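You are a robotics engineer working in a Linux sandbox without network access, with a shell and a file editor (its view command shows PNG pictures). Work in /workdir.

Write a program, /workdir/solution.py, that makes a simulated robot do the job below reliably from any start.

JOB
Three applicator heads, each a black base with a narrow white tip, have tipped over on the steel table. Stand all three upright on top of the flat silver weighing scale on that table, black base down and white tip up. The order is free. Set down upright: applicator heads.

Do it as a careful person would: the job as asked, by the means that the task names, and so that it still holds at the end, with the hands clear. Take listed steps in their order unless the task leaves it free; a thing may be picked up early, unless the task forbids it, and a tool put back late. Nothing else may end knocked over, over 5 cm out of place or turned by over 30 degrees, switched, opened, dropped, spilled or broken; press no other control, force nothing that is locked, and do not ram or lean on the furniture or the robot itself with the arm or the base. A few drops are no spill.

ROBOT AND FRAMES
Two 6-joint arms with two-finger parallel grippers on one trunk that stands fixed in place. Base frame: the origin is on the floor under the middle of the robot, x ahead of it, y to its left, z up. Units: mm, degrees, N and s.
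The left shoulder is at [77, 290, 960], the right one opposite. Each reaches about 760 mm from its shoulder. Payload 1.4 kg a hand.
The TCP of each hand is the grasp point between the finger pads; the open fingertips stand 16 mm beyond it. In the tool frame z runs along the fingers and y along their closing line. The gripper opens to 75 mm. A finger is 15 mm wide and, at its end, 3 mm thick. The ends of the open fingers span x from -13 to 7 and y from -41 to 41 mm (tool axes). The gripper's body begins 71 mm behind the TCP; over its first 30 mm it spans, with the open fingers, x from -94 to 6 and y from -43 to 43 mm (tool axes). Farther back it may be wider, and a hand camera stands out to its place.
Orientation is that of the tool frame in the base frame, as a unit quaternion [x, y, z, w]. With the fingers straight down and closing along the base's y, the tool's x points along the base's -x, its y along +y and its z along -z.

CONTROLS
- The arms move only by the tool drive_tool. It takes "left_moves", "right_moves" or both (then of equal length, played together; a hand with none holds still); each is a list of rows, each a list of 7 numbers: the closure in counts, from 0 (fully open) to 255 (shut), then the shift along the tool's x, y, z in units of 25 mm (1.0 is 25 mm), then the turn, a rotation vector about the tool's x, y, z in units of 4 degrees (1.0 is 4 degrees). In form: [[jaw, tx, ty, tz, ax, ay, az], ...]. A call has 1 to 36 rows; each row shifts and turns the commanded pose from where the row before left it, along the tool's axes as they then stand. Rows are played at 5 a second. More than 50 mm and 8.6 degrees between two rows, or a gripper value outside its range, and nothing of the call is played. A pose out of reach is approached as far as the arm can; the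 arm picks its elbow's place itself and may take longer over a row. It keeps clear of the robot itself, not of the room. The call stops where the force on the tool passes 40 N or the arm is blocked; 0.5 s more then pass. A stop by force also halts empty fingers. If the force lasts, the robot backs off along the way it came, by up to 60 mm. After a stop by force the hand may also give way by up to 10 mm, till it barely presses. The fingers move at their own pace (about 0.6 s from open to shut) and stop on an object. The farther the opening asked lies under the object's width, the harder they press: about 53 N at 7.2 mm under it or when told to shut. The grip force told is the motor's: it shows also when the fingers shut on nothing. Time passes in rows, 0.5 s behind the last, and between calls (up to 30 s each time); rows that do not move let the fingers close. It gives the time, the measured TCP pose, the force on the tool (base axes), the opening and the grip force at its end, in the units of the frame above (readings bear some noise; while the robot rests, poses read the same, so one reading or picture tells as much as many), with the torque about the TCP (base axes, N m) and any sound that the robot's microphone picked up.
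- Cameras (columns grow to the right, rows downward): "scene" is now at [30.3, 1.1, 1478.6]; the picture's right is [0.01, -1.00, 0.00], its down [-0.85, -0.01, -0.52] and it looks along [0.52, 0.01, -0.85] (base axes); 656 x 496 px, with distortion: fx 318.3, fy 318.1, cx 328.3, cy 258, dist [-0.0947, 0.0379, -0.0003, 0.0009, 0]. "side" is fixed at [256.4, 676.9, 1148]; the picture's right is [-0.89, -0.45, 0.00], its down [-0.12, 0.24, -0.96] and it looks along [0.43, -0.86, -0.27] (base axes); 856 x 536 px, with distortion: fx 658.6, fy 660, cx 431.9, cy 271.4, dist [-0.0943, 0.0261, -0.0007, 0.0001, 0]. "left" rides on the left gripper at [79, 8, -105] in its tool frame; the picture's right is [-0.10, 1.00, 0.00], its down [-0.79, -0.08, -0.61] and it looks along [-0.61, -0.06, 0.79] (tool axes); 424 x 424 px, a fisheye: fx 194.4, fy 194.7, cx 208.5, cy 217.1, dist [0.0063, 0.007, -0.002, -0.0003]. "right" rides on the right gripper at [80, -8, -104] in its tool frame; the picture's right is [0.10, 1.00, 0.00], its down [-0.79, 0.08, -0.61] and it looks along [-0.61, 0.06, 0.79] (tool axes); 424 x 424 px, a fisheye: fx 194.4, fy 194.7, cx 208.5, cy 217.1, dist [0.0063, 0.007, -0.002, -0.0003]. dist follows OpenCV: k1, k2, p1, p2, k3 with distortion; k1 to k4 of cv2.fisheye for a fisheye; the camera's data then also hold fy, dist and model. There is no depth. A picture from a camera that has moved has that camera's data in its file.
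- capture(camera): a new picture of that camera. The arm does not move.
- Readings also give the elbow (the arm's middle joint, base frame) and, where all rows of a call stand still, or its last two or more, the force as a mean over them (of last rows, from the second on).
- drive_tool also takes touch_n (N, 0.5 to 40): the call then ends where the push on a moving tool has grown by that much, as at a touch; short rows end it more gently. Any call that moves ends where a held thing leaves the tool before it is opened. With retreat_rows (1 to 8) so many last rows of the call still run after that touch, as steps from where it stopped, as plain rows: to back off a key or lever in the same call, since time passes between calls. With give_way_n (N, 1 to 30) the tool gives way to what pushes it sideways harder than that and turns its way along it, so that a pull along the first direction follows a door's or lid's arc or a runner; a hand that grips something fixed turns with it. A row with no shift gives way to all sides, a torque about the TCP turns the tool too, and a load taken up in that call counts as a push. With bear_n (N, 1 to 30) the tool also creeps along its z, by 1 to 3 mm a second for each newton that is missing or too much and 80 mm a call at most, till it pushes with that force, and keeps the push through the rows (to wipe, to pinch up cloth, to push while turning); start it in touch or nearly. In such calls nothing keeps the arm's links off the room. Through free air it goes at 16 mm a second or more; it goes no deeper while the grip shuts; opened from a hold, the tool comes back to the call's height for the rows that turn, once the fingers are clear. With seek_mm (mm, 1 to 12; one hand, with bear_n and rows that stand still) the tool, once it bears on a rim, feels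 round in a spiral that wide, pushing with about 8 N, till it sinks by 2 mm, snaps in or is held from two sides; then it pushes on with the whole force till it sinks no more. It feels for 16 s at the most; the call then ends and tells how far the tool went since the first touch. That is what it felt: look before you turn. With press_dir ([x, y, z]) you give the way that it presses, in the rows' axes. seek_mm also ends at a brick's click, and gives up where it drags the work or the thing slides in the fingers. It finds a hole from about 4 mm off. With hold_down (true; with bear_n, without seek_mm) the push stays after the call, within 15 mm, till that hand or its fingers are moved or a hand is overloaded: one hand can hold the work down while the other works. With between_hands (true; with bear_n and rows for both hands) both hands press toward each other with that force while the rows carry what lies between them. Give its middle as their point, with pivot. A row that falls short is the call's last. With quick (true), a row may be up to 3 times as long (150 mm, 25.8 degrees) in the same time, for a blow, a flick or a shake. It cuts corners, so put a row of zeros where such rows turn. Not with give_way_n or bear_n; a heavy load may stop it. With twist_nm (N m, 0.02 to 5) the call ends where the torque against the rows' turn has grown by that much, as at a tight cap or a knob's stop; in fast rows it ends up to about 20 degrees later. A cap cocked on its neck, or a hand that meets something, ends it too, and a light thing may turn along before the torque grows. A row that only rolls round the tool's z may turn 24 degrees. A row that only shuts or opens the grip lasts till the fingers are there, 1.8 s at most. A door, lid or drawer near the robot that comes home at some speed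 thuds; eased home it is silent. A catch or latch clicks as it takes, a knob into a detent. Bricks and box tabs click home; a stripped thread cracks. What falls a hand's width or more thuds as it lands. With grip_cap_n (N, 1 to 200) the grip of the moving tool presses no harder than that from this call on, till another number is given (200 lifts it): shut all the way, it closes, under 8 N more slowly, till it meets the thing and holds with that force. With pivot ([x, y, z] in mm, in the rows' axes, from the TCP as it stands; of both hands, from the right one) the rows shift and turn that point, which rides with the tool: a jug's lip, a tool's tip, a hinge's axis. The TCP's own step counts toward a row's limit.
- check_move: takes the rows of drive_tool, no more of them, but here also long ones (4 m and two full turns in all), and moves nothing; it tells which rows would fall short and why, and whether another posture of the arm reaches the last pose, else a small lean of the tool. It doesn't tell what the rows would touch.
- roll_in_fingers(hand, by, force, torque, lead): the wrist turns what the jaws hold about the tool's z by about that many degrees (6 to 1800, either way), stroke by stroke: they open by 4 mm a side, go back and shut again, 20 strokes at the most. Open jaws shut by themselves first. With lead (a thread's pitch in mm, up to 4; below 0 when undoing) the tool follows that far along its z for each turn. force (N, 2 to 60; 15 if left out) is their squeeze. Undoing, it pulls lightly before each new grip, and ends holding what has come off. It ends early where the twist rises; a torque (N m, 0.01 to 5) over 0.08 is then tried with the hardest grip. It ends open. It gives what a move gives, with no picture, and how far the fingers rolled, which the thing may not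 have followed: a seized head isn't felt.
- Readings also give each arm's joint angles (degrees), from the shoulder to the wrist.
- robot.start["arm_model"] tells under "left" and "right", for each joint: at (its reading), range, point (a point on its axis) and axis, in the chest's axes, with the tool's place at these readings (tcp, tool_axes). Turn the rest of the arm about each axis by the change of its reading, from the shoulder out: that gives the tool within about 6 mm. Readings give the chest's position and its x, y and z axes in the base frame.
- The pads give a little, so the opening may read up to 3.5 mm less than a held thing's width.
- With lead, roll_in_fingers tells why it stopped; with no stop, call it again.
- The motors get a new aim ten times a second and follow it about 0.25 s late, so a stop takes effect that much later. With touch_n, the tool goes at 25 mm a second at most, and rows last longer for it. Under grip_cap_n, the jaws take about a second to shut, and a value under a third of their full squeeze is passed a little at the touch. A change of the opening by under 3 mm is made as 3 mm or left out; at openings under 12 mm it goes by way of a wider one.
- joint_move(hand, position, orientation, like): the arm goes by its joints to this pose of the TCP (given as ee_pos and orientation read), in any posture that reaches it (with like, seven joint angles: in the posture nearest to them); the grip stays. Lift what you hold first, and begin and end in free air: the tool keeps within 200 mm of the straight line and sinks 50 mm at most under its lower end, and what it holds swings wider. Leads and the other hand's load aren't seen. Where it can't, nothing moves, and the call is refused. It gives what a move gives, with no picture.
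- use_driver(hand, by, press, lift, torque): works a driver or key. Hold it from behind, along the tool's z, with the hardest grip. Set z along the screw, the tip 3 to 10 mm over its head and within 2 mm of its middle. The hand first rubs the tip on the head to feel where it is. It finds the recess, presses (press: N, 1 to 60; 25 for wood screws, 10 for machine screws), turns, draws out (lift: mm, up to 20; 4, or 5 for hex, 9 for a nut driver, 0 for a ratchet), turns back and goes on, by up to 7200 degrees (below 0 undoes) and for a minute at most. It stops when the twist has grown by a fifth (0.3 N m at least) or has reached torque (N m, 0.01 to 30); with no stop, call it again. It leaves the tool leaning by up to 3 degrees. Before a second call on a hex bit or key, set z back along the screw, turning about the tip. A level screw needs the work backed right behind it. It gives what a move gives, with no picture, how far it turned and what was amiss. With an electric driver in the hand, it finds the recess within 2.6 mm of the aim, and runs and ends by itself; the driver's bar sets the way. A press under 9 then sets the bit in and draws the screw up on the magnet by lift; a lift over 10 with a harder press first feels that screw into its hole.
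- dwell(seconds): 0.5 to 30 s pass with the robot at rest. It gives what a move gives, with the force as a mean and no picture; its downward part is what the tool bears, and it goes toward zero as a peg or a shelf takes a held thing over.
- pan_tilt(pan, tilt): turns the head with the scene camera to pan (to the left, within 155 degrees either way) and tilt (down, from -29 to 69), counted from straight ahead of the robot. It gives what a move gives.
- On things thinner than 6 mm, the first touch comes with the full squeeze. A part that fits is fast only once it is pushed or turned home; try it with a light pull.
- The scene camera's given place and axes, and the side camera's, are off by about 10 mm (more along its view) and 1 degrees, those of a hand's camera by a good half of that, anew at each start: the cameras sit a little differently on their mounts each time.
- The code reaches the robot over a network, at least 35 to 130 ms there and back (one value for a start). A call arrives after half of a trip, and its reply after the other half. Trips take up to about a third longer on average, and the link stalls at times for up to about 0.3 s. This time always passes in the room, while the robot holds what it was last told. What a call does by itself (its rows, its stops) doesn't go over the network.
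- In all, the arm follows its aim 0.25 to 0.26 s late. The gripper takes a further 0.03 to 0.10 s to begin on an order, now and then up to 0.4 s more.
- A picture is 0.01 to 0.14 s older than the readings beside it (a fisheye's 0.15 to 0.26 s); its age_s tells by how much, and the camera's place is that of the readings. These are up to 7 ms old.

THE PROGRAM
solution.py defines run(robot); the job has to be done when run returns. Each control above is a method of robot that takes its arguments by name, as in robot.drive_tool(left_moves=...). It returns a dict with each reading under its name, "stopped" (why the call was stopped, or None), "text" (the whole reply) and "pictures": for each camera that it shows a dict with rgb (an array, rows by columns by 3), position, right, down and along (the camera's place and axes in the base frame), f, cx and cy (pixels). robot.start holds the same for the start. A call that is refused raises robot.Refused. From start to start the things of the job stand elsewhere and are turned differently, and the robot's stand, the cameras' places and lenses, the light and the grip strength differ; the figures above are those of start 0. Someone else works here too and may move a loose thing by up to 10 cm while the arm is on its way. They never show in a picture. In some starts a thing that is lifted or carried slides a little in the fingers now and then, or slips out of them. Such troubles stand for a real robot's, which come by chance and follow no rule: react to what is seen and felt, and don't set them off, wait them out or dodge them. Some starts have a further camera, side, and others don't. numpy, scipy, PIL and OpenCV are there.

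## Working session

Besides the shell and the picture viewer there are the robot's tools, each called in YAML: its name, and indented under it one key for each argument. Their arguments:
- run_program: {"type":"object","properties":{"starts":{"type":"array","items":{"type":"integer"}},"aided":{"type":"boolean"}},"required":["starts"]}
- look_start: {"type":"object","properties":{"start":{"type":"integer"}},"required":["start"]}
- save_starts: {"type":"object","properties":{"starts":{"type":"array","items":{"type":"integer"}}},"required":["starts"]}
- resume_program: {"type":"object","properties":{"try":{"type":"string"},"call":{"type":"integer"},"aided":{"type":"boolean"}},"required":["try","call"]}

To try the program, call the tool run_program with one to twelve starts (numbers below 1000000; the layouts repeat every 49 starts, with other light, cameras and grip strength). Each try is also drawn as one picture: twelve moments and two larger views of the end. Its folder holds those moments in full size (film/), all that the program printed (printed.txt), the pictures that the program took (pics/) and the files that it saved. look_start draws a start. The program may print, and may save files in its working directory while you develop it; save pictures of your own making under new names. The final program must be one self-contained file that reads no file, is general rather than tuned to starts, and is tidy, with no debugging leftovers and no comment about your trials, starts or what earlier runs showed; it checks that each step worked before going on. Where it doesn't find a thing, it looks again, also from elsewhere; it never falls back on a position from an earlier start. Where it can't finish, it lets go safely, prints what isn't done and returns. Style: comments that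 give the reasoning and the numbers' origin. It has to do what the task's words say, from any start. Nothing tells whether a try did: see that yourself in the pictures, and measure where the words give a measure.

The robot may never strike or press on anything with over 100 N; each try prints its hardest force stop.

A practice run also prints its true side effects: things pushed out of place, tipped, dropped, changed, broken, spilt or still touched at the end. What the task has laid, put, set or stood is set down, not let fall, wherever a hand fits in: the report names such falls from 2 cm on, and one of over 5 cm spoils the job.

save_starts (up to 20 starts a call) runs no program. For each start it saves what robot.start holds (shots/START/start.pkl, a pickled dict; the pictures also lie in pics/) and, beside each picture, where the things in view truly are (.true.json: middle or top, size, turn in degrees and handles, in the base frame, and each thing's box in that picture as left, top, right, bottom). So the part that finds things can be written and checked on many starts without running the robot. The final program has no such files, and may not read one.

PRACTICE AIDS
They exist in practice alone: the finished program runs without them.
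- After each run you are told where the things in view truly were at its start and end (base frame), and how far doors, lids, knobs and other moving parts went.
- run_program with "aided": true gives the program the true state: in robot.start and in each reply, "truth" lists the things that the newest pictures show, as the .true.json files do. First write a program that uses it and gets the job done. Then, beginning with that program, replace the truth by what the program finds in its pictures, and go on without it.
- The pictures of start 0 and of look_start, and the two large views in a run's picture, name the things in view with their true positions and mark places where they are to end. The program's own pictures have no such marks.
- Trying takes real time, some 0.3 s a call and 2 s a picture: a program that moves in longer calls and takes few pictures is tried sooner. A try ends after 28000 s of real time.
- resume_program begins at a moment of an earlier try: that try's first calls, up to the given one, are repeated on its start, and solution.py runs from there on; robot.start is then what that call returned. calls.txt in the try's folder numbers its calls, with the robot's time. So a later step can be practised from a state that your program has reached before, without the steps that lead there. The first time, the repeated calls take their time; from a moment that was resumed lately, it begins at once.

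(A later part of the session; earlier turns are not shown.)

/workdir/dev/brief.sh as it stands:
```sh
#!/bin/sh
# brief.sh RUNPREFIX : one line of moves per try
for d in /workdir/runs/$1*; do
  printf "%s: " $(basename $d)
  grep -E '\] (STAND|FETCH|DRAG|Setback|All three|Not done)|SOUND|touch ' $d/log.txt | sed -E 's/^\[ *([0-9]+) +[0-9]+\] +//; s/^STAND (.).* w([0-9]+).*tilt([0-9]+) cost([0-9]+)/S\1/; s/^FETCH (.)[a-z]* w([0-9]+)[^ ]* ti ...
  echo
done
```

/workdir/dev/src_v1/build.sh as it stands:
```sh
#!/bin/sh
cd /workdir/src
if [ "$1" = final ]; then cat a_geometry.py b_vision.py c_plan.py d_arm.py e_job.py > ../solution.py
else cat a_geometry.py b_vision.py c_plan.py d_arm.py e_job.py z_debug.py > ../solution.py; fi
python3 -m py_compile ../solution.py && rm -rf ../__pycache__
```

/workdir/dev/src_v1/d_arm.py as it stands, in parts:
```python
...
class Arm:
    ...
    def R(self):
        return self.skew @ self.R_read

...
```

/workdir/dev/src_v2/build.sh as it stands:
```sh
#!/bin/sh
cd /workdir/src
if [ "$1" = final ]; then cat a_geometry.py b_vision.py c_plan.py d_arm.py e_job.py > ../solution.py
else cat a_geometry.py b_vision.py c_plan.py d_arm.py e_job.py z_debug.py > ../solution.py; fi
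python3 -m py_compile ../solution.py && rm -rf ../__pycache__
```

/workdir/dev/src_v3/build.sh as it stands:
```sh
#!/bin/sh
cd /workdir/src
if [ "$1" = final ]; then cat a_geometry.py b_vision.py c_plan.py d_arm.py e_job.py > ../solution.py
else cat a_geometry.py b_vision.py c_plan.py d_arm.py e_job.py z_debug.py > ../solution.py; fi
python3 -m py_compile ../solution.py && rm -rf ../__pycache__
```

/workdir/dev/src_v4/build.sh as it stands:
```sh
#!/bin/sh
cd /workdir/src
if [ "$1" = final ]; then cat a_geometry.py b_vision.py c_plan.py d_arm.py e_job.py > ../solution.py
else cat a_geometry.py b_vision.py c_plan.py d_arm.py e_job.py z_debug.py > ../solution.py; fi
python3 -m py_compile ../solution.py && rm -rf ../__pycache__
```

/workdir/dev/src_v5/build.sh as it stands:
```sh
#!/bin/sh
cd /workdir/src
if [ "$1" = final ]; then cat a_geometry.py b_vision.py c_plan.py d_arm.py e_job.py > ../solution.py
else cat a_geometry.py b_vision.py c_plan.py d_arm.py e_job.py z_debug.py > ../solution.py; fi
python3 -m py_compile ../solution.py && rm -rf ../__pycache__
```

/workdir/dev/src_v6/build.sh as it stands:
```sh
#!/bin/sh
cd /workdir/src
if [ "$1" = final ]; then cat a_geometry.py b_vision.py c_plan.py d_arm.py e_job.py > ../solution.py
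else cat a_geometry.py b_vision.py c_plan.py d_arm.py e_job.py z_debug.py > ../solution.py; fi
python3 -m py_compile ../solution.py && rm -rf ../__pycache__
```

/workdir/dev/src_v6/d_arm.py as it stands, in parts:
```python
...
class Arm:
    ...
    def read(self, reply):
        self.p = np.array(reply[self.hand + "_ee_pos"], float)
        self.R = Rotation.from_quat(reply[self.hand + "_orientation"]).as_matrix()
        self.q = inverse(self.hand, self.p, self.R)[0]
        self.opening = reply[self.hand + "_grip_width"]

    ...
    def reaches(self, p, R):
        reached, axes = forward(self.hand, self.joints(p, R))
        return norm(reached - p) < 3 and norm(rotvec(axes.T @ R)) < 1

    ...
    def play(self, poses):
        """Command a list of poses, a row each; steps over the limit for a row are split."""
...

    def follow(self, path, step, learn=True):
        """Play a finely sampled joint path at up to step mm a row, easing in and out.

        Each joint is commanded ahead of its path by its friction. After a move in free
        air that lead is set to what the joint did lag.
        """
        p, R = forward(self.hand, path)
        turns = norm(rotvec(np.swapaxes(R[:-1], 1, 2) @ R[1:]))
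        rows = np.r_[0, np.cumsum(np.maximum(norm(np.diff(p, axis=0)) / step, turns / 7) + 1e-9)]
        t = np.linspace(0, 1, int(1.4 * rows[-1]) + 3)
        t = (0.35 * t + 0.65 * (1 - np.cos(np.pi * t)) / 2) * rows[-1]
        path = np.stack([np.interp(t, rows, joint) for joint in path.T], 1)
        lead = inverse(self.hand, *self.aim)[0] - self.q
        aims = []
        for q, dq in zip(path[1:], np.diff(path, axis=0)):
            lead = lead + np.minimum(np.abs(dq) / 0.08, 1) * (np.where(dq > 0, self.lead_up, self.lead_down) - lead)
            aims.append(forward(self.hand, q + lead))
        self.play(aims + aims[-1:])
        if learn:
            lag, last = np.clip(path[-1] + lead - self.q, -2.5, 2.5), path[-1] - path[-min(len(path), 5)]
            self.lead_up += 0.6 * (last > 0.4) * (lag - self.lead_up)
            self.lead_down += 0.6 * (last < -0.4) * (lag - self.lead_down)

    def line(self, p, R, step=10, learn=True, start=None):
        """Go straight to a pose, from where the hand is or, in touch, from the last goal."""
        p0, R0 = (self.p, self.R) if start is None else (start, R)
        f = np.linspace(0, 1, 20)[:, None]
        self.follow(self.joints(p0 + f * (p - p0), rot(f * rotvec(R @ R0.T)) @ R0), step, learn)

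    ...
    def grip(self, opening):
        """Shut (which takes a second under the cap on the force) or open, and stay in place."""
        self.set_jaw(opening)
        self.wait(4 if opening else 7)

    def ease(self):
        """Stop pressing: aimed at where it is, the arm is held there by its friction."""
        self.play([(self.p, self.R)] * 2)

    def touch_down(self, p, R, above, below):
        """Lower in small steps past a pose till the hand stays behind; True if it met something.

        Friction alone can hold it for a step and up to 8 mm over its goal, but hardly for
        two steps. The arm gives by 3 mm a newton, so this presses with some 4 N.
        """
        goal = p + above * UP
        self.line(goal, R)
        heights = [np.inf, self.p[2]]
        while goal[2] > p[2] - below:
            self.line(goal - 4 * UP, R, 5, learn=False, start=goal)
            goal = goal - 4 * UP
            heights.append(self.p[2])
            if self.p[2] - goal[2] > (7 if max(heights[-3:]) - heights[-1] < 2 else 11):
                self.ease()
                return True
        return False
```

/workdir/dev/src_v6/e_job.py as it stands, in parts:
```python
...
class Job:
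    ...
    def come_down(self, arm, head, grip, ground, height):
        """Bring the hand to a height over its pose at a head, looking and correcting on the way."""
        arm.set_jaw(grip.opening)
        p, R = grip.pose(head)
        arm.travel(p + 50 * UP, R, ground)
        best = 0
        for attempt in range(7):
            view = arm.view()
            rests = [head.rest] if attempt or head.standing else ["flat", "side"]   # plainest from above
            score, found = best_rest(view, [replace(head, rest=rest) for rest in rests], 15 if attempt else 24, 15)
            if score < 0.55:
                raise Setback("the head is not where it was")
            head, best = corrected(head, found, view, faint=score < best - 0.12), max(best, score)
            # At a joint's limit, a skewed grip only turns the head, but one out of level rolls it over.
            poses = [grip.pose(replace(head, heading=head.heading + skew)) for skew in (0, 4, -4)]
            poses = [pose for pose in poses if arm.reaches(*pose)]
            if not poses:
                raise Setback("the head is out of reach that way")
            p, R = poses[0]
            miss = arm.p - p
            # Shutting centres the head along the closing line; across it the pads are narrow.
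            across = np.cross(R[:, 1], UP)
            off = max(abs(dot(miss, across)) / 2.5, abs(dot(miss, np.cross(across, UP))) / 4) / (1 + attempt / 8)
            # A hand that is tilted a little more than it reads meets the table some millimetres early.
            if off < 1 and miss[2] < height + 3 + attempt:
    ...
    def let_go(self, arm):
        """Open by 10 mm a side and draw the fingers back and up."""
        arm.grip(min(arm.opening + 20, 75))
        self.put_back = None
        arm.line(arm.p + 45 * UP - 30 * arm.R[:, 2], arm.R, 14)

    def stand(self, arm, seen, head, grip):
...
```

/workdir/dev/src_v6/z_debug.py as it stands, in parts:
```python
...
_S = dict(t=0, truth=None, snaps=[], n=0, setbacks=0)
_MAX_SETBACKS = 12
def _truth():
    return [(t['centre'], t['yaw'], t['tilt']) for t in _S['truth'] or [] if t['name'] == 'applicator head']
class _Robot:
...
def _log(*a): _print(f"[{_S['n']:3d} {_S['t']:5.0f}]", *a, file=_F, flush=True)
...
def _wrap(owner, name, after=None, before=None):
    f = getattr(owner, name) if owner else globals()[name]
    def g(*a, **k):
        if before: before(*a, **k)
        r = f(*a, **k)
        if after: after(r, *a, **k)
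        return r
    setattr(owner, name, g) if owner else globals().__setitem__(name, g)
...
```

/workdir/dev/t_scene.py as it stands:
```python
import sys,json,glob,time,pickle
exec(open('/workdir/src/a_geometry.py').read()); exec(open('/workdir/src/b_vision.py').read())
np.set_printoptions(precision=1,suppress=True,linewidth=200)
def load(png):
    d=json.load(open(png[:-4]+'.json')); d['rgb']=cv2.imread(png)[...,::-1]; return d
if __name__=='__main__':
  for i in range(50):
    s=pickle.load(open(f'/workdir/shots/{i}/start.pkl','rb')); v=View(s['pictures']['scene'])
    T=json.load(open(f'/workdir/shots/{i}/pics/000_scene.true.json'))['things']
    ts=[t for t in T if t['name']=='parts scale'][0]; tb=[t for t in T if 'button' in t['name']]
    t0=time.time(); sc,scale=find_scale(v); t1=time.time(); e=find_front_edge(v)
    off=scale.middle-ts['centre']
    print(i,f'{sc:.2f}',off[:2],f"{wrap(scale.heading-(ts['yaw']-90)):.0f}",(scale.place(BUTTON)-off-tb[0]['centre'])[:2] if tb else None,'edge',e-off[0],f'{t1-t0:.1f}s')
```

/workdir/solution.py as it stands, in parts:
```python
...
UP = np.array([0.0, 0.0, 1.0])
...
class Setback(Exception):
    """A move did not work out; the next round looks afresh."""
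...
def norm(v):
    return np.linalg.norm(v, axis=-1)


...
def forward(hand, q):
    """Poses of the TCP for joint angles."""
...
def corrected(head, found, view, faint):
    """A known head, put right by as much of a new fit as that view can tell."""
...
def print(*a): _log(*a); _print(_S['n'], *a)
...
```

```bash
cd /workdir; python3 - <<'E'
p='src/e_job.py'; s=open(p).read()
s=s.replace('''        best = 0
        for attempt in range(7):
''','''        best, first = 0, head.spot
        for attempt in range(7):
''')
s=s.replace('''            if score < 0.55:
                raise Setback("the head is not where it was")
            head, best = corrected(head, found, view, faint=score < best - 0.12), max(best, score)
''','''            head, best = corrected(head, found, view, faint=score < best - 0.12), max(best, score)
            # The hand's tilt errors shift a head by up to 25 mm level and 16 mm down. More is a false fit.
            if score < 0.5 or norm((head.spot - first)[:2]) > 30 or head.spot[2] < first[2] - 20:
                raise Setback("the head is not where it was")
''')
s=s.replace('''        """Open by 10 mm a side and draw the fingers back and up."""
        arm.grip(min(arm.opening + 20, 75))
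        self.put_back = None
        arm.line(arm.p + 45 * UP - 30 * arm.R[:, 2], arm.R, 14)
''','''        """Open by 10 mm a side and draw the fingers up and, if the arm reaches so far, back."""
        arm.grip(min(arm.opening + 20, 75))
        self.put_back = None
        above, back = arm.p + 45 * UP, -30 * arm.R[:, 2]
        arm.line(above + back * arm.reaches(above + back, arm.R), arm.R, 14)
''')
open(p,'w').write(s)
p='src/d_arm.py'; s=open(p).read()
s=s.replace('''        self.play(aims + aims[-1:])
        if learn:
''','''        self.play(aims + aims[-1:])
        if free and norm(self.p - p[-1]) > 28:      # twice what friction and sag account for
            self.ease()
            raise Setback(f"the {self.hand} hand has met something")
        if free:
''')
s=s.replace('learn=True','free=True').replace('learn=False','free=False').replace('step, learn)','step, free)')
open(p,'w').write(s)
p='src/e_job.py'; s=open(p).read()
s=s.replace('learn=False','free=False')
open(p,'w').write(s)
E
grep -n "learn" src/*.py dev/z_*.py; sed -i 's/learn/free/g' dev/z_rim.py dev/z_slip.py; cat >> src/z_debug.py <<'E'
_wrap(Arm, 'follow', lambda r, s, path, step, free=True: free and norm(s.p - forward(s.hand, path[-1])[0]) > 12 and _log('     LAG', s.p - forward(s.hand, path[-1])[0]))
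E
sed -n 55,90p src/d_arm.py; src/build.sh; cat dev/z_rim.py >> solution.py
```

```text
dev/z_rim.py:20:def _follow(s, path, step, learn=True):
dev/z_rim.py:21:    if _H['load'] is None: return _fo(s, path, step, learn)
dev/z_rim.py:28:    _fo(s, path[:max(3, k + 1)], step, learn)
dev/z_slip.py:13:def _follow(s, path, step, learn=True):
dev/z_slip.py:14:    if not _H['load']: return _fo(s, path, step, learn)
dev/z_slip.py:17:    _fo(s, path[:max(3, int(f * len(path)))], step, learn)
                rows.append([self.jaw, *map(float, R0.T @ shift / 25), *map(float, turn / n / 4)])
                p0, R0 = p0 + shift, R0 @ step
                aims.append((p0, R0))
        for i in range(0, len(rows), 36):
            reply = self.robot.drive_tool(**{self.hand + "_moves": rows[i:i + 36]}, grip_cap_n=GRIP_N)
            self.read(reply)
            self.aim = aims[i:i + 36][-1]
            if reply["stopped"]:
                self.aim = self.p, self.R
                raise Setback(f"the {self.hand} arm stopped: {reply['stopped']}")

    def follow(self, path, step, free=True):
        """Play a finely sampled joint path at up to step mm a row, easing in and out.

        Each joint is commanded ahead of its path by its friction. After a move in free
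        air that lead is set to what the joint did lag.
        """
        p, R = forward(self.hand, path)
        turns = norm(rotvec(np.swapaxes(R[:-1], 1, 2) @ R[1:]))
        rows = np.r_[0, np.cumsum(np.maximum(norm(np.diff(p, axis=0)) / step, turns / 7) + 1e-9)]
        t = np.linspace(0, 1, int(1.4 * rows[-1]) + 3)
        t = (0.35 * t + 0.65 * (1 - np.cos(np.pi * t)) / 2) * rows[-1]
        path = np.stack([np.interp(t, rows, joint) for joint in path.T], 1)
        lead = inverse(self.hand, *self.aim)[0] - self.q
        aims = []
        for q, dq in zip(path[1:], np.diff(path, axis=0)):
            lead = lead + np.minimum(np.abs(dq) / 0.08, 1) * (np.where(dq > 0, self.lead_up, self.lead_down) - lead)
            aims.append(forward(self.hand, q + lead))
        self.play(aims + aims[-1:])
        if free and norm(self.p - p[-1]) > 28:      # twice what friction and sag account for
            self.ease()
            raise Setback(f"the {self.hand} hand has met something")
        if free:
            lag, last = np.clip(path[-1] + lead - self.q, -2.5, 2.5), path[-1] - path[-min(len(path), 5)]
            self.lead_up += 0.6 * (last > 0.4) * (lag - self.lead_up)
            self.lead_down += 0.6 * (last < -0.4) * (lag - self.lead_down)
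```

run_program:
  starts: [50022,191919,71353]

```text
start 50022: the program ran to its end; ended at 638 s after 346 calls; force stops 0; side effects: none; picture: runs/030_start50022/film.png
truly, at the start (base frame, mm): applicator head middle [650.0, -82.0, 807.0], turned 0.0 degrees; parts scale middle [632.0, 75.0, 809.0], turned -6.0 degrees; applicator head middle [680.0, 238.0, 807.0], turned 0.0 degrees; applicator head middle [750.0, -82.0, 807.0], turned 0.0 degrees; parts scale tare button middle [678.0, -16.0, 819.0], slid to -0.0 (shut 0.0, open 2.0)
truly, at the end (base frame, mm): applicator head middle [655.0, 48.0, 840.0], turned 99.0 degrees; parts scale middle [632.0, 75.0, 809.0], turned -6.0 degrees; applicator head middle [616.0, 137.0, 840.0], turned 77.0 degrees; applicator head middle [602.0, 20.0, 840.0], turned 120.0 degrees
truly, parts that move: parts scale tare button slides from 0 (shut) to 2 (open) mm: -0 at the start, -0 to -0 on the way, -0 at the end; spray bottle trigger turns from 0 (shut) to 20 (open) degrees: -0 at the start, -0 to -0 on the way, -0 at the end; inspection lamp switch slides from 0 (shut) to 2 (open) mm: -0 at the start, -0 to -0 on the way, -0 at the end
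85 Setback: emulated slip.
346 All three heads stand upright on the scale.

start 191919: the program ran to its end; ended at 398 s after 228 calls; force stops 0; side effects: none; picture: runs/030_start191919/film.png
truly, at the start (base frame, mm): applicator head middle [600.0, -132.0, 807.0], turned 0.0 degrees; parts scale middle [623.0, 23.0, 809.0], turned -4.0 degrees; applicator head middle [630.0, 188.0, 807.0], turned 0.0 degrees; applicator head middle [700.0, -132.0, 807.0], turned 0.0 degrees; parts scale tare button middle [672.0, -67.0, 819.0], slid to -0.0 (shut 0.0, open 2.0)
truly, at the end (base frame, mm): applicator head middle [652.0, 4.0, 840.0], turned 100.0 degrees; parts scale middle [623.0, 23.0, 809.0], turned -4.0 degrees; applicator head middle [596.0, 61.0, 840.0], turned 79.0 degrees; applicator head middle [594.0, -24.0, 840.0], turned 106.0 degrees; empty tray middle [706.0, -480.0, 807.0], turned -90.0 degrees
truly, parts that move: parts scale tare button slides from 0 (shut) to 2 (open) mm: -0 at the start, -0 to -0 on the way, -0 at the end; spray bottle trigger turns from 0 (shut) to 20 (open) degrees: -0 at the start, -0 to -0 on the way, -0 at the end; inspection lamp switch slides from 0 (shut) to 2 (open) mm: -0 at the start, -0 to -0 on the way, -0 at the end
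45 Setback: emulated slip.
228 All three heads stand upright on the scale.

start 71353: the program ran to its end; ended at 451 s after 250 calls; force stops 0; side effects: none; picture: runs/030_start71353/film.png
truly, at the start (base frame, mm): applicator head middle [600.0, -132.0, 807.0], turned 0.0 degrees; parts scale middle [619.0, 44.0, 809.0], turned -99.0 degrees; applicator head middle [630.0, 188.0, 807.0], turned 0.0 degrees; applicator head middle [700.0, -132.0, 807.0], turned 0.0 degrees; parts scale tare button middle [525.0, 4.0, 819.0], slid to -0.0 (shut 0.0, open 2.0)
truly, at the end (base frame, mm): applicator head middle [662.0, -7.0, 840.0], turned 114.0 degrees; parts scale middle [619.0, 44.0, 809.0], turned -99.0 degrees; applicator head middle [568.0, 82.0, 840.0], turned 73.0 degrees; applicator head middle [597.0, 7.0, 840.0], turned 104.0 degrees; empty tray middle [706.0, -480.0, 807.0], turned -90.0 degrees
truly, parts that move: parts scale tare button slides from 0 (shut) to 2 (open) mm: -0 at the start, -0 to -0 on the way, -0 at the end; spray bottle trigger turns from 0 (shut) to 20 (open) degrees: -0 at the start, -0 to -0 on the way, -0 at the end; inspection lamp switch slides from 0 (shut) to 2 (open) mm: -0 at the start, -0 to -0 on the way, -0 at the end
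44 Setback: emulated slip.
63 Setback: the head has been moved.
250 All three heads stand upright on the scale.
```

```bash
cd /workdir; dev/brief.sh 030; grep -h LAG runs/030*/log.txt | head -20; grep -n -A30 HOOK runs/030_start71353/log.txt | cut -c1-190 | head -50
```

```text
030_start191919: FETCH right o60 tilt31 cost11 -> [ 539.5 -128.   799.4] h-82 (0) STAND right o48 tilt32 cost6 <emulated slip.> Dr48 FETCH right o56 tilt20 cost5 -> [ 517.8 -188.   803. ] h128 (-0) STAND right o48 tilt35 cost3 (8) Dr48 STAND right o48 tilt32 cost10 (5) FETCH left o60 tilt34 cost13 -> [574.7 284.  787.7] h-112 (-0) STAND left o56 tilt35 cost0 (6) OK 
030_start50022: Dr42 FETCH right o60 tilt34 cost13 -> [ 618.  -140.   795.5] h-128 (2) FETCH right o56 tilt40 cost2 -> [ 581.9 -164.   796. ] h128 (6) STAND right o56 tilt35 cost0 <emulated slip.> Dr48 FETCH right o60 tilt34 cost13 -> [ 582.4 -164.   796. ] h128 (-4) STAND right o56 tilt35 cost0 (16) Dr60 FETCH right o60 tilt34 cost13 -> [ 616.8 -152.   795.9] h-135 (2) FETCH right o56 tilt40 cost2 -> [ 583.1 -164.   794.5] h128 (6) FETCH right o56 tilt40 cost6 -> [ 607.5 -152.   793.6] h135 (3) STAND right o56 tilt35 cost0 (14) Dl42 FETCH left o60 tilt26 cost10 -> [593.3 356.  804.6] h-105 (3) STAND left o56 tilt35 cost0 (8) OK 
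030_start71353: FETCH right o60 tilt31 cost11 -> [547.7 -92.  802.2] h-90 (2) STAND right o56 tilt35 cost0 <emulated slip.> Dr48 <the head has been moved.> FETCH right o56 tilt20 cost1 -> [ 536.3 -176.   801.3] h120 (-1) STAND right o56 tilt35 cost0 (11) Dr48 FETCH right o56 tilt25 cost5 -> [ 556.  -164.   800.8] h128 (4) STAND right o56 tilt35 cost0 (12) FETCH left o60 tilt34 cost13 -> [571.9 284.  783.4] h-112 (0) STAND left o56 tilt35 cost0 (2) OK 
[166   324]      LAG [ -2.4  -0.9 -12.3]
[ 93   169]      LAG [14.2  2.8  5.8]
62:[ 43    76] HOOK slip at -11 [580.2 -39.3 864.2]
63-[ 44    78]    grip 43 -> 42.6
64-[ 44    78] Setback: emulated slip.
65-[ 46    84]      err [ 0.1  0.2 -2.2] [ 0.1 -0.2  0.1] at [580.  -39.3 907.7] D487 w0.0 F [ 0.6 -0.2 -1.7]
66-[ 47    88]      err [-2.1  0.3  0.3] [-0.   0.   0.3] at [ 297.9 -429.7  970.3] D328 w0.0 F [ 3.6  0.6 -0.1]
67-[ 48    88]    scale () 0.96 [612.  72.] 171
68-[ 48    88] SURVEY edge 486.0 ['[624.3 213.6 800. ] h-88', '[693.1 -97.4 800. ] h-90', '[598.2 -24.8 800. ] h-11'] 
69-[ 49    95]      err [0.4 1.  1.1] [-0.2 -0.2 -0.1] at [ 551.7 -132.1  883. ] D487 w0.0 F [-2.3 -1.5  0. ]
70-[ 50    95]    fit 0.73 [596.3 -54.8 814.5] h-7 d [-10.   -6.7  12.6] lean [ 1.3 -1.3] 
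71-[ 50    95]    fit 0.59 [587.6 -34.6 799.4] h105 SIDE d [-18.7  13.5  -2.5] lean [9.1 0.2] 
72-[ 50    95]    fit 0.41 [613.1 -28.9 774.2] h-99 STANDING d [  6.7  19.2 -27.7] lean [ 0.6 -0.8] 
73-[ 51    95]    scale (6,) 0.96 [612.  72.] 171
74-[ 51    95]    scale (130,) 0.96 [612.  72.] 171
75-[ 51    95]   inspected right [596.3 -54.8 814.5] h-7 offset [ -1.9 -30.   14.5]
76-[ 51    95] DRAG right o0 tilt48 cost0 [-31.3 -40.9  -0. ]
77-[ 52   100]      err [-0.8  0.4  1.1] [-0.2  0.1  0.4] at [590.3 -58.2 889.3] D482 w0.0 F [-2.1 -1.   1.8]
78-[ 53   100]    fit 0.70 [600.6 -53.1 813.6] h-10 d [ 4.3  1.7 -0.9] lean [ 2.  -1.8] 
79-[ 53   100]    fit 0.44 [584.5 -58.9 821.4] h-18 SIDE d [-11.8  -4.2   6.9] lean [-0.2 -0.1] 
80-[ 54   102]      err [-0.4 -0.3 -3.3] [ 0.1  0.4 -0. ] at [594.8 -56.9 856. ] D471 w0.0 F [6.2 1.5 0.3]
81-[ 55   102]    fit 0.65 [596.4 -52.  810.9] h-8 d [-4.2  1.1 -2.6] lean [ 2.6 -2.9] 
82-[ 55   102]   in place, miss [ 3.9 -0.7 21.4]
83-[ 56   105]      err [ 3.7  2.7 12.2] [ 1.3 -1.6  0.1] at [594.8 -52.9 831.8] D467 w0.0 F [-2.8 -0.1  3. ]
84-[ 57   108]      err [ 5.6  5.3 10. ] [ 1.9 -1.7  0.5] at [565.4 -91.2 829.6] D433 w0.0 F [5.1 1.3 0.7]
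85-[ 58   110]      err [ 1.3 -1.9 -6.1] [-0.8  0.1  0.1] at [561.1 -98.4 873.5] D442 w0.0 F [ 0.   1.1 -2.8]
86-[ 59   114]      err [0.5 0.2 1.7] [ 0.2 -0.3  0. ] at [ 300.5 -429.8  971.7] D330 w0.0 F [ 2.7 -0.7  1. ]
87-[ 60   114]    scale () 0.96 [612.  72.] 171
88-[ 60   114] SURVEY edge 486.0 ['[624.4 213.7 800. ] h-88', '[693.2 -97.5 800. ] h-90', '[562.9 -70.4 800. ] h-10'] 
89-[ 61   120]      err [ 0.2 -1.   1.2] [-0.1 -0.1 -0.5] at [ 506.2 -186.4  895.7] D437 w0.0 F [-1.6 -0.8 -1.4]
90-[ 62   120]    fit 0.80 [574.6 -90.8 800.7] h-4 d [ 13.6   9.6 -13.8] lean [-3.9 -0.7] 
91-[ 62   120]    fit 0.67 [567.1 -77.  785.7] h75 SIDE d [  6.1  23.4 -28.8] lean [6.8 0.3] 
92-[ 62   120]    fit 0.44 [ 536.9 -108.9  827.8] h-8 STANDING d [-24.   -8.5  13.3] lean [-1.9  1.5] 
```

```bash
cd /workdir; src/build.sh final; awk 'length>120' solution.py | wc -l; grep -nE "truth|open\(|pickle|debug|trial|start ?[0-9]|earlier" solution.py; python3 -m pyflakes solution.py 2>&1 | head; tail -c 300 solution.py | cat -A | tail -5; wc -l solution.py; python3 -c "
print([n%49 for n in (421781,423596,425410,427230,500977,511764,524508,539210,558818,573538,598043,612345)])"; cp solution.py dev/final_v1.py; cp -r src dev/src_v7
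```

```text
0
python3.13: No module named pyflakes
    done = len(job.survey.done) if job.survey else 0$
    if done == HEADS:$
        print("All three heads stand upright on the scale.")$
    else:$
        print(f"Not done: {HEADS - done} of the {HEADS} heads could not be stood upright on the scale.")$
1423 solution.py
[38, 40, 41, 48, 1, 8, 12, 14, 22, 42, 47, 41]
```

run_program:
  starts: [421781,423596,425410,427230,500977,511764,524508,539210,558818,573538,598043,612349]

```text
start 421781: the program ran to its end; ended at 359 s after 185 calls; force stops 0; side effects: none; picture: runs/031_start421781/film.png
truly, at the start (base frame, mm): applicator head middle [600.0, -132.0, 807.0], turned 0.0 degrees; parts scale middle [670.0, 15.0, 809.0], turned 83.0 degrees; applicator head middle [630.0, 188.0, 807.0], turned 0.0 degrees; applicator head middle [700.0, -132.0, 807.0], turned 0.0 degrees
truly, at the end (base frame, mm): applicator head middle [664.0, -8.0, 840.0], turned 116.0 degrees; parts scale middle [670.0, 15.0, 809.0], turned 83.0 degrees; applicator head middle [628.0, 66.0, 840.0], turned 68.0 degrees; applicator head middle [595.0, -19.0, 840.0], turned 88.0 degrees; empty tray middle [706.0, -480.0, 807.0], turned -90.0 degrees
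truly, parts that move: parts scale tare button slides from 0 (shut) to 2 (open) mm: -0 at the start, -0 to -0 on the way, -0 at the end; spray bottle trigger turns from 0 (shut) to 20 (open) degrees: -0 at the start, -0 to -0 on the way, -0 at the end; inspection lamp switch slides from 0 (shut) to 2 (open) mm: -0 at the start, -0 to -0 on the way, -0 at the end
All three heads stand upright on the scale.

start 423596: the program ran to its end; ended at 333 s after 180 calls; force stops 0; side effects: none; picture: runs/031_start423596/film.png
truly, at the start (base frame, mm): applicator head middle [600.0, -182.0, 807.0], turned 0.0 degrees; parts scale middle [586.0, -49.0, 809.0], turned -90.0 degrees; applicator head middle [630.0, 138.0, 807.0], turned 0.0 degrees; applicator head middle [700.0, -182.0, 807.0], turned 0.0 degrees; parts scale tare button middle [500.0, -104.0, 819.0], slid to -0.0 (shut 0.0, open 2.0)
truly, at the end (base frame, mm): applicator head middle [647.0, -61.0, 840.0], turned 147.0 degrees; parts scale middle [586.0, -49.0, 809.0], turned -90.0 degrees; applicator head middle [546.0, -20.0, 840.0], turned 57.0 degrees; applicator head middle [587.0, -83.0, 840.0], turned 114.0 degrees; parts scale tare button middle [500.0, -104.0, 819.0], slid to -0.0 (shut 0.0, open 2.0)
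truly, parts that move: parts scale tare button slides from 0 (shut) to 2 (open) mm: -0 at the start, -0 to -0 on the way, -0 at the end; spray bottle trigger turns from 0 (shut) to 20 (open) degrees: -0 at the start, -0 to -0 on the way, -0 at the end
All three heads stand upright on the scale.

start 425410: the program ran to its end; ended at 363 s after 189 calls; force stops 0; side effects: none; picture: runs/031_start425410/film.png
truly, at the start (base frame, mm): applicator head middle [600.0, -132.0, 807.0], turned 0.0 degrees; parts scale middle [590.0, 34.0, 809.0], turned 100.0 degrees; applicator head middle [630.0, 188.0, 807.0], turned 0.0 degrees; applicator head middle [700.0, -132.0, 807.0], turned 0.0 degrees
truly, at the end (base frame, mm): applicator head middle [587.0, 55.0, 840.0], turned 93.0 degrees; parts scale middle [590.0, 34.0, 809.0], turned 100.0 degrees; applicator head middle [538.0, 55.0, 840.0], turned 67.0 degrees; applicator head middle [557.0, -3.0, 840.0], turned 123.0 degrees; empty tray middle [706.0, -480.0, 807.0], turned -90.0 degrees
truly, parts that move: parts scale tare button slides from 0 (shut) to 2 (open) mm: -0 at the start, -0 to -0 on the way, -0 at the end; spray bottle trigger turns from 0 (shut) to 20 (open) degrees: -0 at the start, -0 to -0 on the way, -0 at the end; inspection lamp switch slides from 0 (shut) to 2 (open) mm: -0 at the start, -0 to -0 on the way, -0 at the end
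All three heads stand upright on the scale.

start 427230: the program ran to its end; ended at 369 s after 196 calls; force stops 0; side effects: none; picture: runs/031_start427230/film.png
truly, at the start (base frame, mm): applicator head middle [600.0, -132.0, 807.0], turned 0.0 degrees; parts scale middle [657.0, 32.0, 809.0], turned 92.0 degrees; applicator head middle [630.0, 188.0, 807.0], turned 0.0 degrees; applicator head middle [700.0, -132.0, 807.0], turned 0.0 degrees
truly, at the end (base frame, mm): applicator head middle [645.0, 17.0, 840.0], turned 120.0 degrees; parts scale middle [657.0, 32.0, 809.0], turned 92.0 degrees; applicator head middle [601.0, 76.0, 840.0], turned 81.0 degrees; applicator head middle [587.0, -4.0, 840.0], turned 96.0 degrees; empty tray middle [706.0, -480.0, 807.0], turned -90.0 degrees
truly, parts that move: parts scale tare button slides from 0 (shut) to 2 (open) mm: -0 at the start, -0 to -0 on the way, -0 at the end; spray bottle trigger turns from 0 (shut) to 20 (open) degrees: -0 at the start, -0 to -0 on the way, -0 at the end; inspection lamp switch slides from 0 (shut) to 2 (open) mm: -0 at the start, -0 to -0 on the way, -0 at the end
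All three heads stand upright on the scale.

start 500977: the program ran to its end; ended at 344 s after 182 calls; force stops 0; side effects: none; picture: runs/031_start500977/film.png
truly, at the start (base frame, mm): applicator head middle [650.0, -182.0, 807.0], turned 0.0 degrees; parts scale middle [689.0, -19.0, 809.0], turned -69.0 degrees; applicator head middle [680.0, 138.0, 807.0], turned 0.0 degrees; applicator head middle [750.0, -182.0, 807.0], turned 0.0 degrees; parts scale tare button middle [629.0, -101.0, 819.0], slid to -0.0 (shut 0.0, open 2.0)
truly, at the end (base frame, mm): applicator head middle [673.0, 8.0, 840.0], turned 126.0 degrees; parts scale middle [689.0, -19.0, 809.0], turned -69.0 degrees; applicator head middle [620.0, -14.0, 840.0], turned 60.0 degrees; applicator head middle [665.0, -57.0, 840.0], turned 100.0 degrees
truly, parts that move: parts scale tare button slides from 0 (shut) to 2 (open) mm: -0 at the start, -0 to -0 on the way, -0 at the end; spray bottle trigger turns from 0 (shut) to 20 (open) degrees: -0 at the start, -0 to -0 on the way, -0 at the end; inspection lamp switch slides from 0 (shut) to 2 (open) mm: -0 at the start, -0 to -0 on the way, -0 at the end
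All three heads stand upright on the scale.

start 511764: the program ran to its end; ended at 376 s after 198 calls; force stops 0; side effects: none; picture: runs/031_start511764/film.png
truly, at the start (base frame, mm): applicator head middle [650.0, -182.0, 807.0], turned 0.0 degrees; parts scale middle [695.0, -20.0, 809.0], turned 74.0 degrees; applicator head middle [680.0, 138.0, 807.0], turned 0.0 degrees; applicator head middle [750.0, -182.0, 807.0], turned 0.0 degrees
truly, at the end (base frame, mm): applicator head middle [696.0, -41.0, 840.0], turned 111.0 degrees; parts scale middle [695.0, -20.0, 809.0], turned 74.0 degrees; applicator head middle [660.0, 18.0, 840.0], turned 61.0 degrees; applicator head middle [632.0, -44.0, 840.0], turned 116.0 degrees
truly, parts that move: parts scale tare button slides from 0 (shut) to 2 (open) mm: -0 at the start, -0 to -0 on the way, -0 at the end; spray bottle trigger turns from 0 (shut) to 20 (open) degrees: -0 at the start, -0 to -0 on the way, -0 at the end; inspection lamp switch slides from 0 (shut) to 2 (open) mm: -0 at the start, -0 to -0 on the way, -0 at the end
All three heads stand upright on the scale.

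start 524508: the program ran to its end; ended at 733 s after 367 calls; force stops 0; side effects: none; picture: runs/031_start524508/film.png
truly, at the start (base frame, mm): applicator head middle [650.0, -132.0, 807.0], turned 0.0 degrees; parts scale middle [713.0, 31.0, 809.0], turned 8.0 degrees; applicator head middle [680.0, 188.0, 807.0], turned 0.0 degrees; applicator head middle [750.0, -132.0, 807.0], turned 0.0 degrees
truly, at the end (base frame, mm): applicator head middle [694.0, -37.0, 840.0], turned 104.0 degrees; parts scale middle [695.0, 6.0, 809.0], turned 9.0 degrees; applicator head middle [713.0, 68.0, 840.0], turned 70.0 degrees; applicator head middle [643.0, 51.0, 840.0], turned 100.0 degrees
truly, parts that move: parts scale tare button slides from 0 (shut) to 2 (open) mm: -0 at the start, -0 to -0 on the way, -0 at the end; spray bottle trigger turns from 0 (shut) to 20 (open) degrees: -0 at the start, -0 to -0 on the way, -0 at the end; inspection lamp switch slides from 0 (shut) to 2 (open) mm: -0 at the start, -0 to -0 on the way, -0 at the end
Setback: the right hand has met something.
Setback: the right arm stopped: stopped in row 4 (right hand): the held thing left the tool; the commanded pose is now the measured one.
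Setback: the head is not where it was.
Setback: the head is out of reach that way.
Setback: the head is not where it was.
Setback: the head is not where it was.
Setback: the head is not where it was.
Setback: the head is out of reach that way.
Setback: the head is not where it was.
Setback: the head is not where it was.
All three heads stand upright on the scale.

start 539210: the program ran to its end; ended at 393 s after 211 calls; force stops 0; side effects: none; picture: runs/031_start539210/film.png
truly, at the start (base frame, mm): applicator head middle [650.0, -82.0, 807.0], turned 0.0 degrees; parts scale middle [661.0, 99.0, 809.0], turned 98.0 degrees; applicator head middle [680.0, 238.0, 807.0], turned 0.0 degrees; applicator head middle [750.0, -82.0, 807.0], turned 0.0 degrees
truly, at the end (base frame, mm): applicator head middle [650.0, 80.0, 840.0], turned 123.0 degrees; parts scale middle [661.0, 99.0, 809.0], turned 98.0 degrees; applicator head middle [600.0, 131.0, 840.0], turned 73.0 degrees; applicator head middle [605.0, 52.0, 840.0], turned 121.0 degrees
truly, parts that move: parts scale tare button slides from 0 (shut) to 2 (open) mm: -0 at the start, -0 to -0 on the way, -0 at the end; spray bottle trigger turns from 0 (shut) to 20 (open) degrees: -0 at the start, -0 to -0 on the way, -0 at the end; inspection lamp switch slides from 0 (shut) to 2 (open) mm: -0 at the start, -0 to -0 on the way, -0 at the end
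All three heads stand upright on the scale.

start 558818: the program ran to its end; ended at 408 s after 207 calls; force stops 0; side effects: none; picture: runs/031_start558818/film.png
truly, at the start (base frame, mm): applicator head middle [650.0, -182.0, 807.0], turned 0.0 degrees; parts scale middle [633.0, -23.0, 809.0], turned 77.0 degrees; applicator head middle [680.0, 138.0, 807.0], turned 0.0 degrees; applicator head middle [750.0, -182.0, 807.0], turned 0.0 degrees
truly, at the end (base frame, mm): applicator head middle [644.0, 4.0, 840.0], turned 100.0 degrees; parts scale middle [633.0, -23.0, 809.0], turned 77.0 degrees; applicator head middle [586.0, 29.0, 840.0], turned 67.0 degrees; applicator head middle [614.0, -50.0, 840.0], turned 122.0 degrees
truly, parts that move: parts scale tare button slides from 0 (shut) to 2 (open) mm: -0 at the start, -0 to -0 on the way, -0 at the end; spray bottle trigger turns from 0 (shut) to 20 (open) degrees: -0 at the start, -0 to -0 on the way, -0 at the end; inspection lamp switch slides from 0 (shut) to 2 (open) mm: -0 at the start, -0 to -0 on the way, -0 at the end
All three heads stand upright on the scale.

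start 573538: the program ran to its end; ended at 439 s after 230 calls; force stops 0; side effects: none; picture: runs/031_start573538/film.png
truly, at the start (base frame, mm): applicator head middle [650.0, -82.0, 807.0], turned 0.0 degrees; parts scale middle [632.0, 75.0, 809.0], turned -6.0 degrees; applicator head middle [680.0, 238.0, 807.0], turned 0.0 degrees; applicator head middle [750.0, -82.0, 807.0], turned 0.0 degrees; parts scale tare button middle [678.0, -16.0, 819.0], slid to -0.0 (shut 0.0, open 2.0)
truly, at the end (base frame, mm): applicator head middle [663.0, 57.0, 840.0], turned 94.0 degrees; parts scale middle [684.0, 72.0, 809.0], turned -7.0 degrees; applicator head middle [661.0, 133.0, 840.0], turned 79.0 degrees; applicator head middle [635.0, 9.0, 840.0], turned 124.0 degrees
truly, parts that move: parts scale tare button slides from 0 (shut) to 2 (open) mm: -0 at the start, -0 to -0 on the way, -0 at the end; spray bottle trigger turns from 0 (shut) to 20 (open) degrees: -0 at the start, -0 to -0 on the way, -0 at the end; inspection lamp switch slides from 0 (shut) to 2 (open) mm: -0 at the start, -0 to -0 on the way, -0 at the end
All three heads stand upright on the scale.

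start 598043: the program ran to its end; ended at 416 s after 210 calls; force stops 0; side effects: none; picture: runs/031_start598043/film.png
truly, at the start (base frame, mm): applicator head middle [650.0, -182.0, 807.0], turned 0.0 degrees; parts scale middle [632.0, -28.0, 809.0], turned -104.0 degrees; applicator head middle [680.0, 138.0, 807.0], turned 0.0 degrees; applicator head middle [750.0, -182.0, 807.0], turned 0.0 degrees; parts scale tare button middle [535.0, -61.0, 819.0], slid to -0.0 (shut 0.0, open 2.0)
truly, at the end (base frame, mm): applicator head middle [652.0, -2.0, 840.0], turned 82.0 degrees; parts scale middle [632.0, -28.0, 809.0], turned -104.0 degrees; applicator head middle [596.0, 5.0, 840.0], turned 60.0 degrees; applicator head middle [622.0, -56.0, 840.0], turned 112.0 degrees
truly, parts that move: parts scale tare button slides from 0 (shut) to 2 (open) mm: -0 at the start, -0 to -0 on the way, -0 at the end; spray bottle trigger turns from 0 (shut) to 20 (open) degrees: -0 at the start, -0 to -0 on the way, -0 at the end; inspection lamp switch slides from 0 (shut) to 2 (open) mm: -0 at the start, -0 to -0 on the way, -0 at the end
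All three heads stand upright on the scale.

start 612349: the program ran to its end; ended at 356 s after 202 calls; force stops 0; side effects: none; picture: runs/031_start612349/film.png
truly, at the start (base frame, mm): applicator head middle [600.0, -82.0, 807.0], turned 0.0 degrees; parts scale middle [588.0, 49.0, 809.0], turned -93.0 degrees; applicator head middle [630.0, 238.0, 807.0], turned 0.0 degrees; applicator head middle [700.0, -82.0, 807.0], turned 0.0 degrees; parts scale tare button middle [500.0, -2.0, 819.0], slid to -0.0 (shut 0.0, open 2.0)
truly, at the end (base frame, mm): applicator head middle [606.0, 76.0, 840.0], turned 97.0 degrees; parts scale middle [588.0, 49.0, 809.0], turned -93.0 degrees; applicator head middle [535.0, 68.0, 840.0], turned 63.0 degrees; applicator head middle [573.0, 23.0, 840.0], turned 104.0 degrees; empty tray middle [706.0, -430.0, 807.0], turned -90.0 degrees
truly, parts that move: parts scale tare button slides from 0 (shut) to 2 (open) mm: -0 at the start, -0 to -0 on the way, -0 at the end; spray bottle trigger turns from 0 (shut) to 20 (open) degrees: -0 at the start, -0 to -0 on the way, -0 at the end; inspection lamp switch slides from 0 (shut) to 2 (open) mm: -0 at the start, -0 to -0 on the way, -0 at the end
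All three heads stand upright on the scale.
```

View /workdir/runs/031_start524508/film.png

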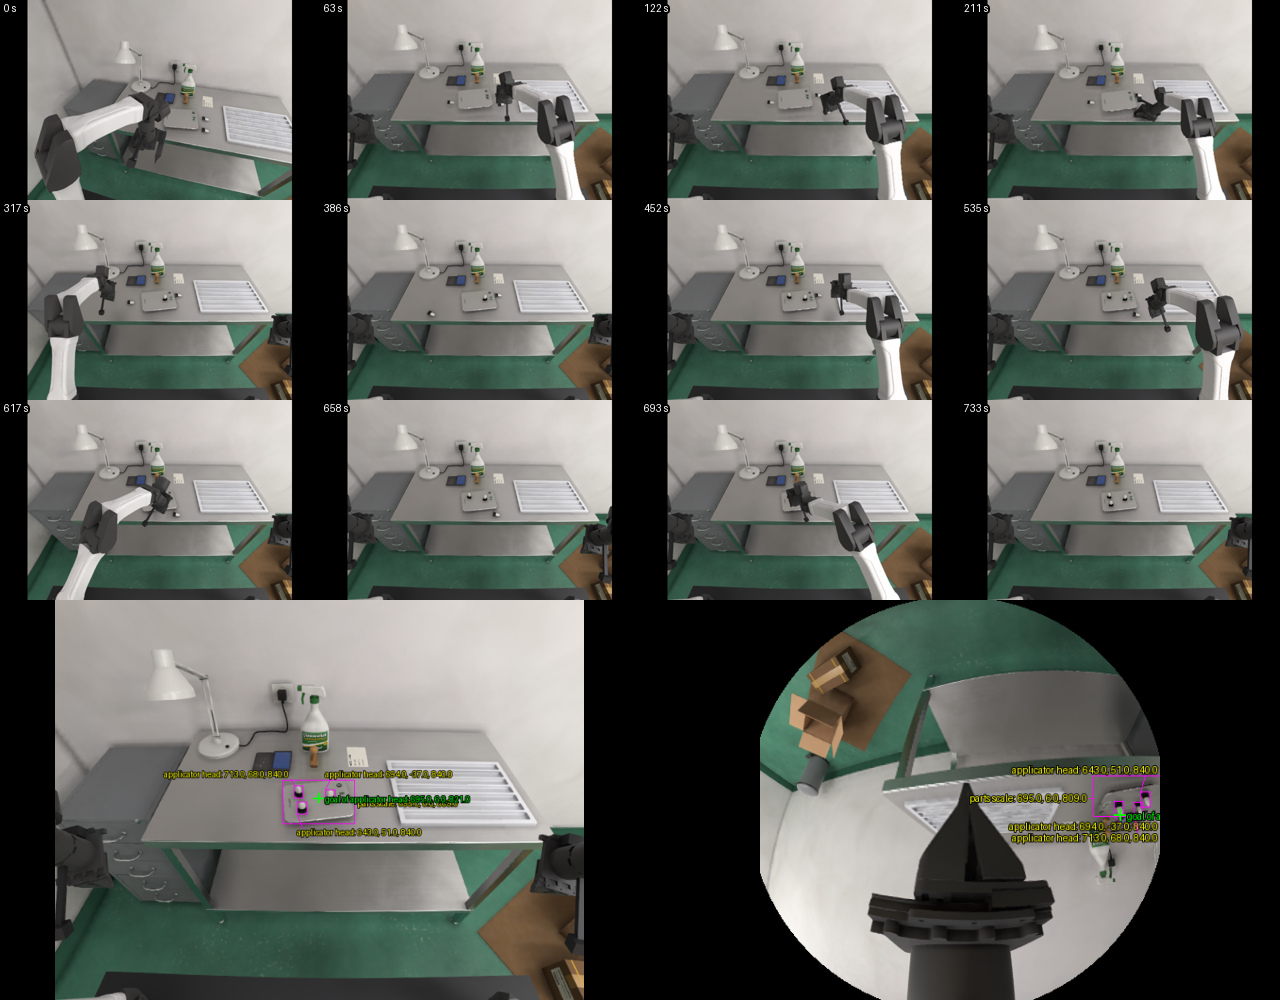

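```bash
cd /workdir/runs/031_start524508; ls; ls pics | grep png | tr '\n' ' '; echo; head -c 1500 calls.txt; wc calls.txt; cat ../../dev/show.py
```

```text
calls.txt
film
film.png
pics
printed.txt
solution.py
000_left.png 000_right.png 000_scene.png 000_side.png 005_scene.png 008_right.png 009_scene.png 011_right.png 013_right.png 016_right.png 023_scene.png 026_right.png 027_scene.png 029_right.png 032_right.png 035_right.png 043_scene.png 046_right.png 047_scene.png 049_right.png 052_right.png 055_right.png 063_scene.png 066_right.png 067_scene.png 069_right.png 071_right.png 075_right.png 080_scene.png 094_scene.png 097_right.png 098_scene.png 100_right.png 103_right.png 105_right.png 107_right.png 110_right.png 115_scene.png 117_right.png 118_scene.png 120_right.png 122_right.png 126_right.png 129_right.png 133_right.png 137_scene.png 139_scene.png 140_right.png 156_right.png 159_scene.png 161_right.png 162_scene.png 164_right.png 166_right.png 169_right.png 174_scene.png 176_right.png 177_scene.png 179_right.png 181_right.png 186_scene.png 188_left.png 189_scene.png 191_left.png 193_left.png 196_left.png 202_scene.png 204_left.png 205_scene.png 207_left.png 209_left.png 212_left.png 216_scene.png 229_scene.png 231_left.png 232_scene.png 234_left.png 236_left.png 239_left.png 242_scene.png 244_scene.png 245_left.png 257_left.png 260_scene.png 262_right.png 263_scene.png 265_right.png 267_right.png 273_scene.png 275_right.png 276_scene.png 278_right.png 280_right.png 283_right.png 286_right.png 288_right.png 291_right.png 295_scene.png 306_scene.png 308_right.png 309_scene.png 311_right.png 315_scene.png 317_right.png 318_scene.png 320_right.png 324_scene.png 326_left.png 327_scene.png 329_left.png 332_left.png 335_left.png 339_scene.png 341_left.png 342_scene.png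 344_left.png 348_scene.png 350_right.png 351_scene.png 353_right.png 355_right.png 359_scene.png 361_right.png 362_scene.png 364_right.png 366_right.png 369_right.png 373_right.png 376_scene.png 378_scene.png 380_scene.png 382_right.png 396_right.png 398_scene.png 
1 4.1 s drive_tool
2 6.3 s drive_tool
3 7.5 s pan_tilt
4 7.5 s capture
5 16.2 s drive_tool
6 16.2 s capture
7 19.4 s capture
8 21.8 s drive_tool
9 21.9 s capture
10 23.9 s drive_tool
11 24.0 s capture
12 25.4 s drive_tool
13 25.5 s capture
14 27.2 s drive_tool
15 28.2 s drive_tool
16 29.4 s drive_tool
17 32.0 s drive_tool
18 36.8 s drive_tool
19 36.8 s capture
20 45.2 s drive_tool
21 45.2 s capture
22 46.2 s capture
23 48.8 s drive_tool
24 48.9 s capture
25 51.5 s drive_tool
26 51.5 s capture
27 53.0 s drive_tool
28 54.6 s drive_tool
29 54.7 s capture
30 57.5 s drive_tool
31 58.7 s drive_tool
32 60.2 s drive_tool
33 62.8 s drive_tool
34 67.4 s drive_tool
35 67.5 s capture
36 76.2 s drive_tool
37 76.2 s capture
38 77.1 s capture
39 82.1 s drive_tool
40 82.1 s capture
41 84.1 s drive_tool
42 84.2 s capture
43 85.5 s drive_tool
44 87.1 s drive_tool
45 87.2 s capture
46 89.8 s drive_tool
47 93.2 s drive_tool
48 95.6 s drive_tool
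49 99.8 s drive_tool
50 99.8 s capture
51 108.5 s drive_tool
52 108.5 s capture
53 109.5 s capture
54 111.9 s drive_tool
55 112.1 s capture
56 113.8 s drive_tool
57 113.9 s capture
58 115.6 s drive_tool
59 117.4 s drive_tool
60 117.4 s capture
61 120.7 s drive_tool
62 122.5 s drive_tool
63 124.9 s drive_tool
64 124.9 s capture
65 126.8 s drive_tool
66 128.2 s drive_tool
67 129.6 s drive_tool
68 131.0 s drive_tool
69 132.4 s drive_tool
70 133.8 s drive_tool
71 135.1 s drive_tool
72 136.1 s drive_tool
73 137.7 s drive_tool
74 140.3 s drive_tool
75 144.7 s d 367 1468 7887 calls.txt
from t_scene import *
import os
def snaps(run):
    d=glob.glob(f'/workdir/runs/{run}*')[0]
    S=pickle.load(open(f'{d}/snaps.pkl','rb'))
    files=sorted((f for f in os.listdir(f'{d}/pics') if f.endswith('.png') and not f.startswith('000') and ('left' in f or 'right' in f)),key=lambda f:int(f.split('_')[0]))
    out={}
    for x in S:
        for f in x['fits']:
            for k in ('head','guess'):
                if not isinstance(f[k][2],str): f[k]=(*f[k][:2],'base' if f[k][2] else 'flat',*f[k][3:])
    if len(S)!=len(files): print('count',len(S),len(files))
    for s,f in zip(S,files): s['file']=f"{d}/pics/{f}"; out[s['n']]=s
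    return out
def view_of(s,k=0):
    v=View(load(s['file'])); v.p,v.R=s['mount']; v.hide_hand(s['w']); v.p,v.R=s['fits'][k]['cam']; return v
def tile(v,head,txt,size=130,k=3,draw=True):
    P,n,pol=head_outline(v,head,2.0); uv=v.project(head.place(P)); m=np.round(uv.mean(0))
    img=(255*(v.rgb[...,::-1]/255.)**0.6).astype(np.uint8)
    a=cv2.resize(cv2.getRectSubPix(img,(size+1,size+1),tuple(m)),None,fx=k,fy=k,interpolation=cv2.INTER_CUBIC)
    if draw:
        for u,vis in zip(uv,v.visible(uv)): cv2.circle(a,tuple(np.round((u-m+size/2)*k+(k-1)/2).astype(int).tolist()),1 if vis else 0,(0,0,255) if vis else (255,0,0),-1)
    cv2.putText(a,txt,(3,12),0,0.45,(0,255,255)); return a
def sheet(ims,cols=4):
    while len(ims)%cols: ims.append(np.zeros_like(ims[0]))
    cv2.imwrite('/tmp/m.png',np.vstack([np.hstack(ims[i:i+cols]) for i in range(0,len(ims),cols)]))
if __name__=='__main__':
    S=snaps(sys.argv[1]); ims=[]
    for n in map(int,sys.argv[2:]):
        s=S[n]
        for k,f in enumerate(s['fits'][:2]): ims.append(tile(view_of(s,k),Head(*f['head']),f"{n} {f['score']:.2f}"))
    sheet(ims)
```

```bash
cd /workdir; python3 - <<'E'
p='src/z_debug.py'; s=open(p).read()
s=s.replace("""def _truth():
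    return [(t['centre'], t['yaw'], t['tilt']) for t in _S['truth'] or [] if t['name'] == 'applicator head']""","""def _truth():
    return [(t['centre'], t['yaw'], t['tilt']) for t in _S['truth'] or [] if t['name'] in ('applicator head', 'parts scale')]""")
open(p,'w').write(s)
E
src/build.sh
```

```text
(no output)
```

run_program:
  starts: [524508]
  aided: true

```text
start 524508: the program ran to its end; ended at 469 s after 257 calls; force stops 0; side effects: none; picture: runs/032_start524508/film.png
truly, at the start (base frame, mm): applicator head middle [650.0, -132.0, 807.0], turned 0.0 degrees; parts scale middle [713.0, 31.0, 809.0], turned 8.0 degrees; applicator head middle [680.0, 188.0, 807.0], turned 0.0 degrees; applicator head middle [750.0, -132.0, 807.0], turned 0.0 degrees
truly, at the end (base frame, mm): applicator head middle [664.0, 32.0, 840.0], turned 114.0 degrees; parts scale middle [713.0, 31.0, 809.0], turned 8.0 degrees; applicator head middle [697.0, 100.0, 840.0], turned 67.0 degrees; applicator head middle [674.0, -39.0, 840.0], turned 107.0 degrees
truly, parts that move: parts scale tare button slides from 0 (shut) to 2 (open) mm: -0 at the start, -0 to -0 on the way, -0 at the end; spray bottle trigger turns from 0 (shut) to 20 (open) degrees: -0 at the start, -0 to -0 on the way, -0 at the end; inspection lamp switch slides from 0 (shut) to 2 (open) mm: -0 at the start, -0 to -0 on the way, -0 at the end
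13 Setback: the head is not where it was.
26 Setback: the head is not where it was.
257 All three heads stand upright on the scale.
```

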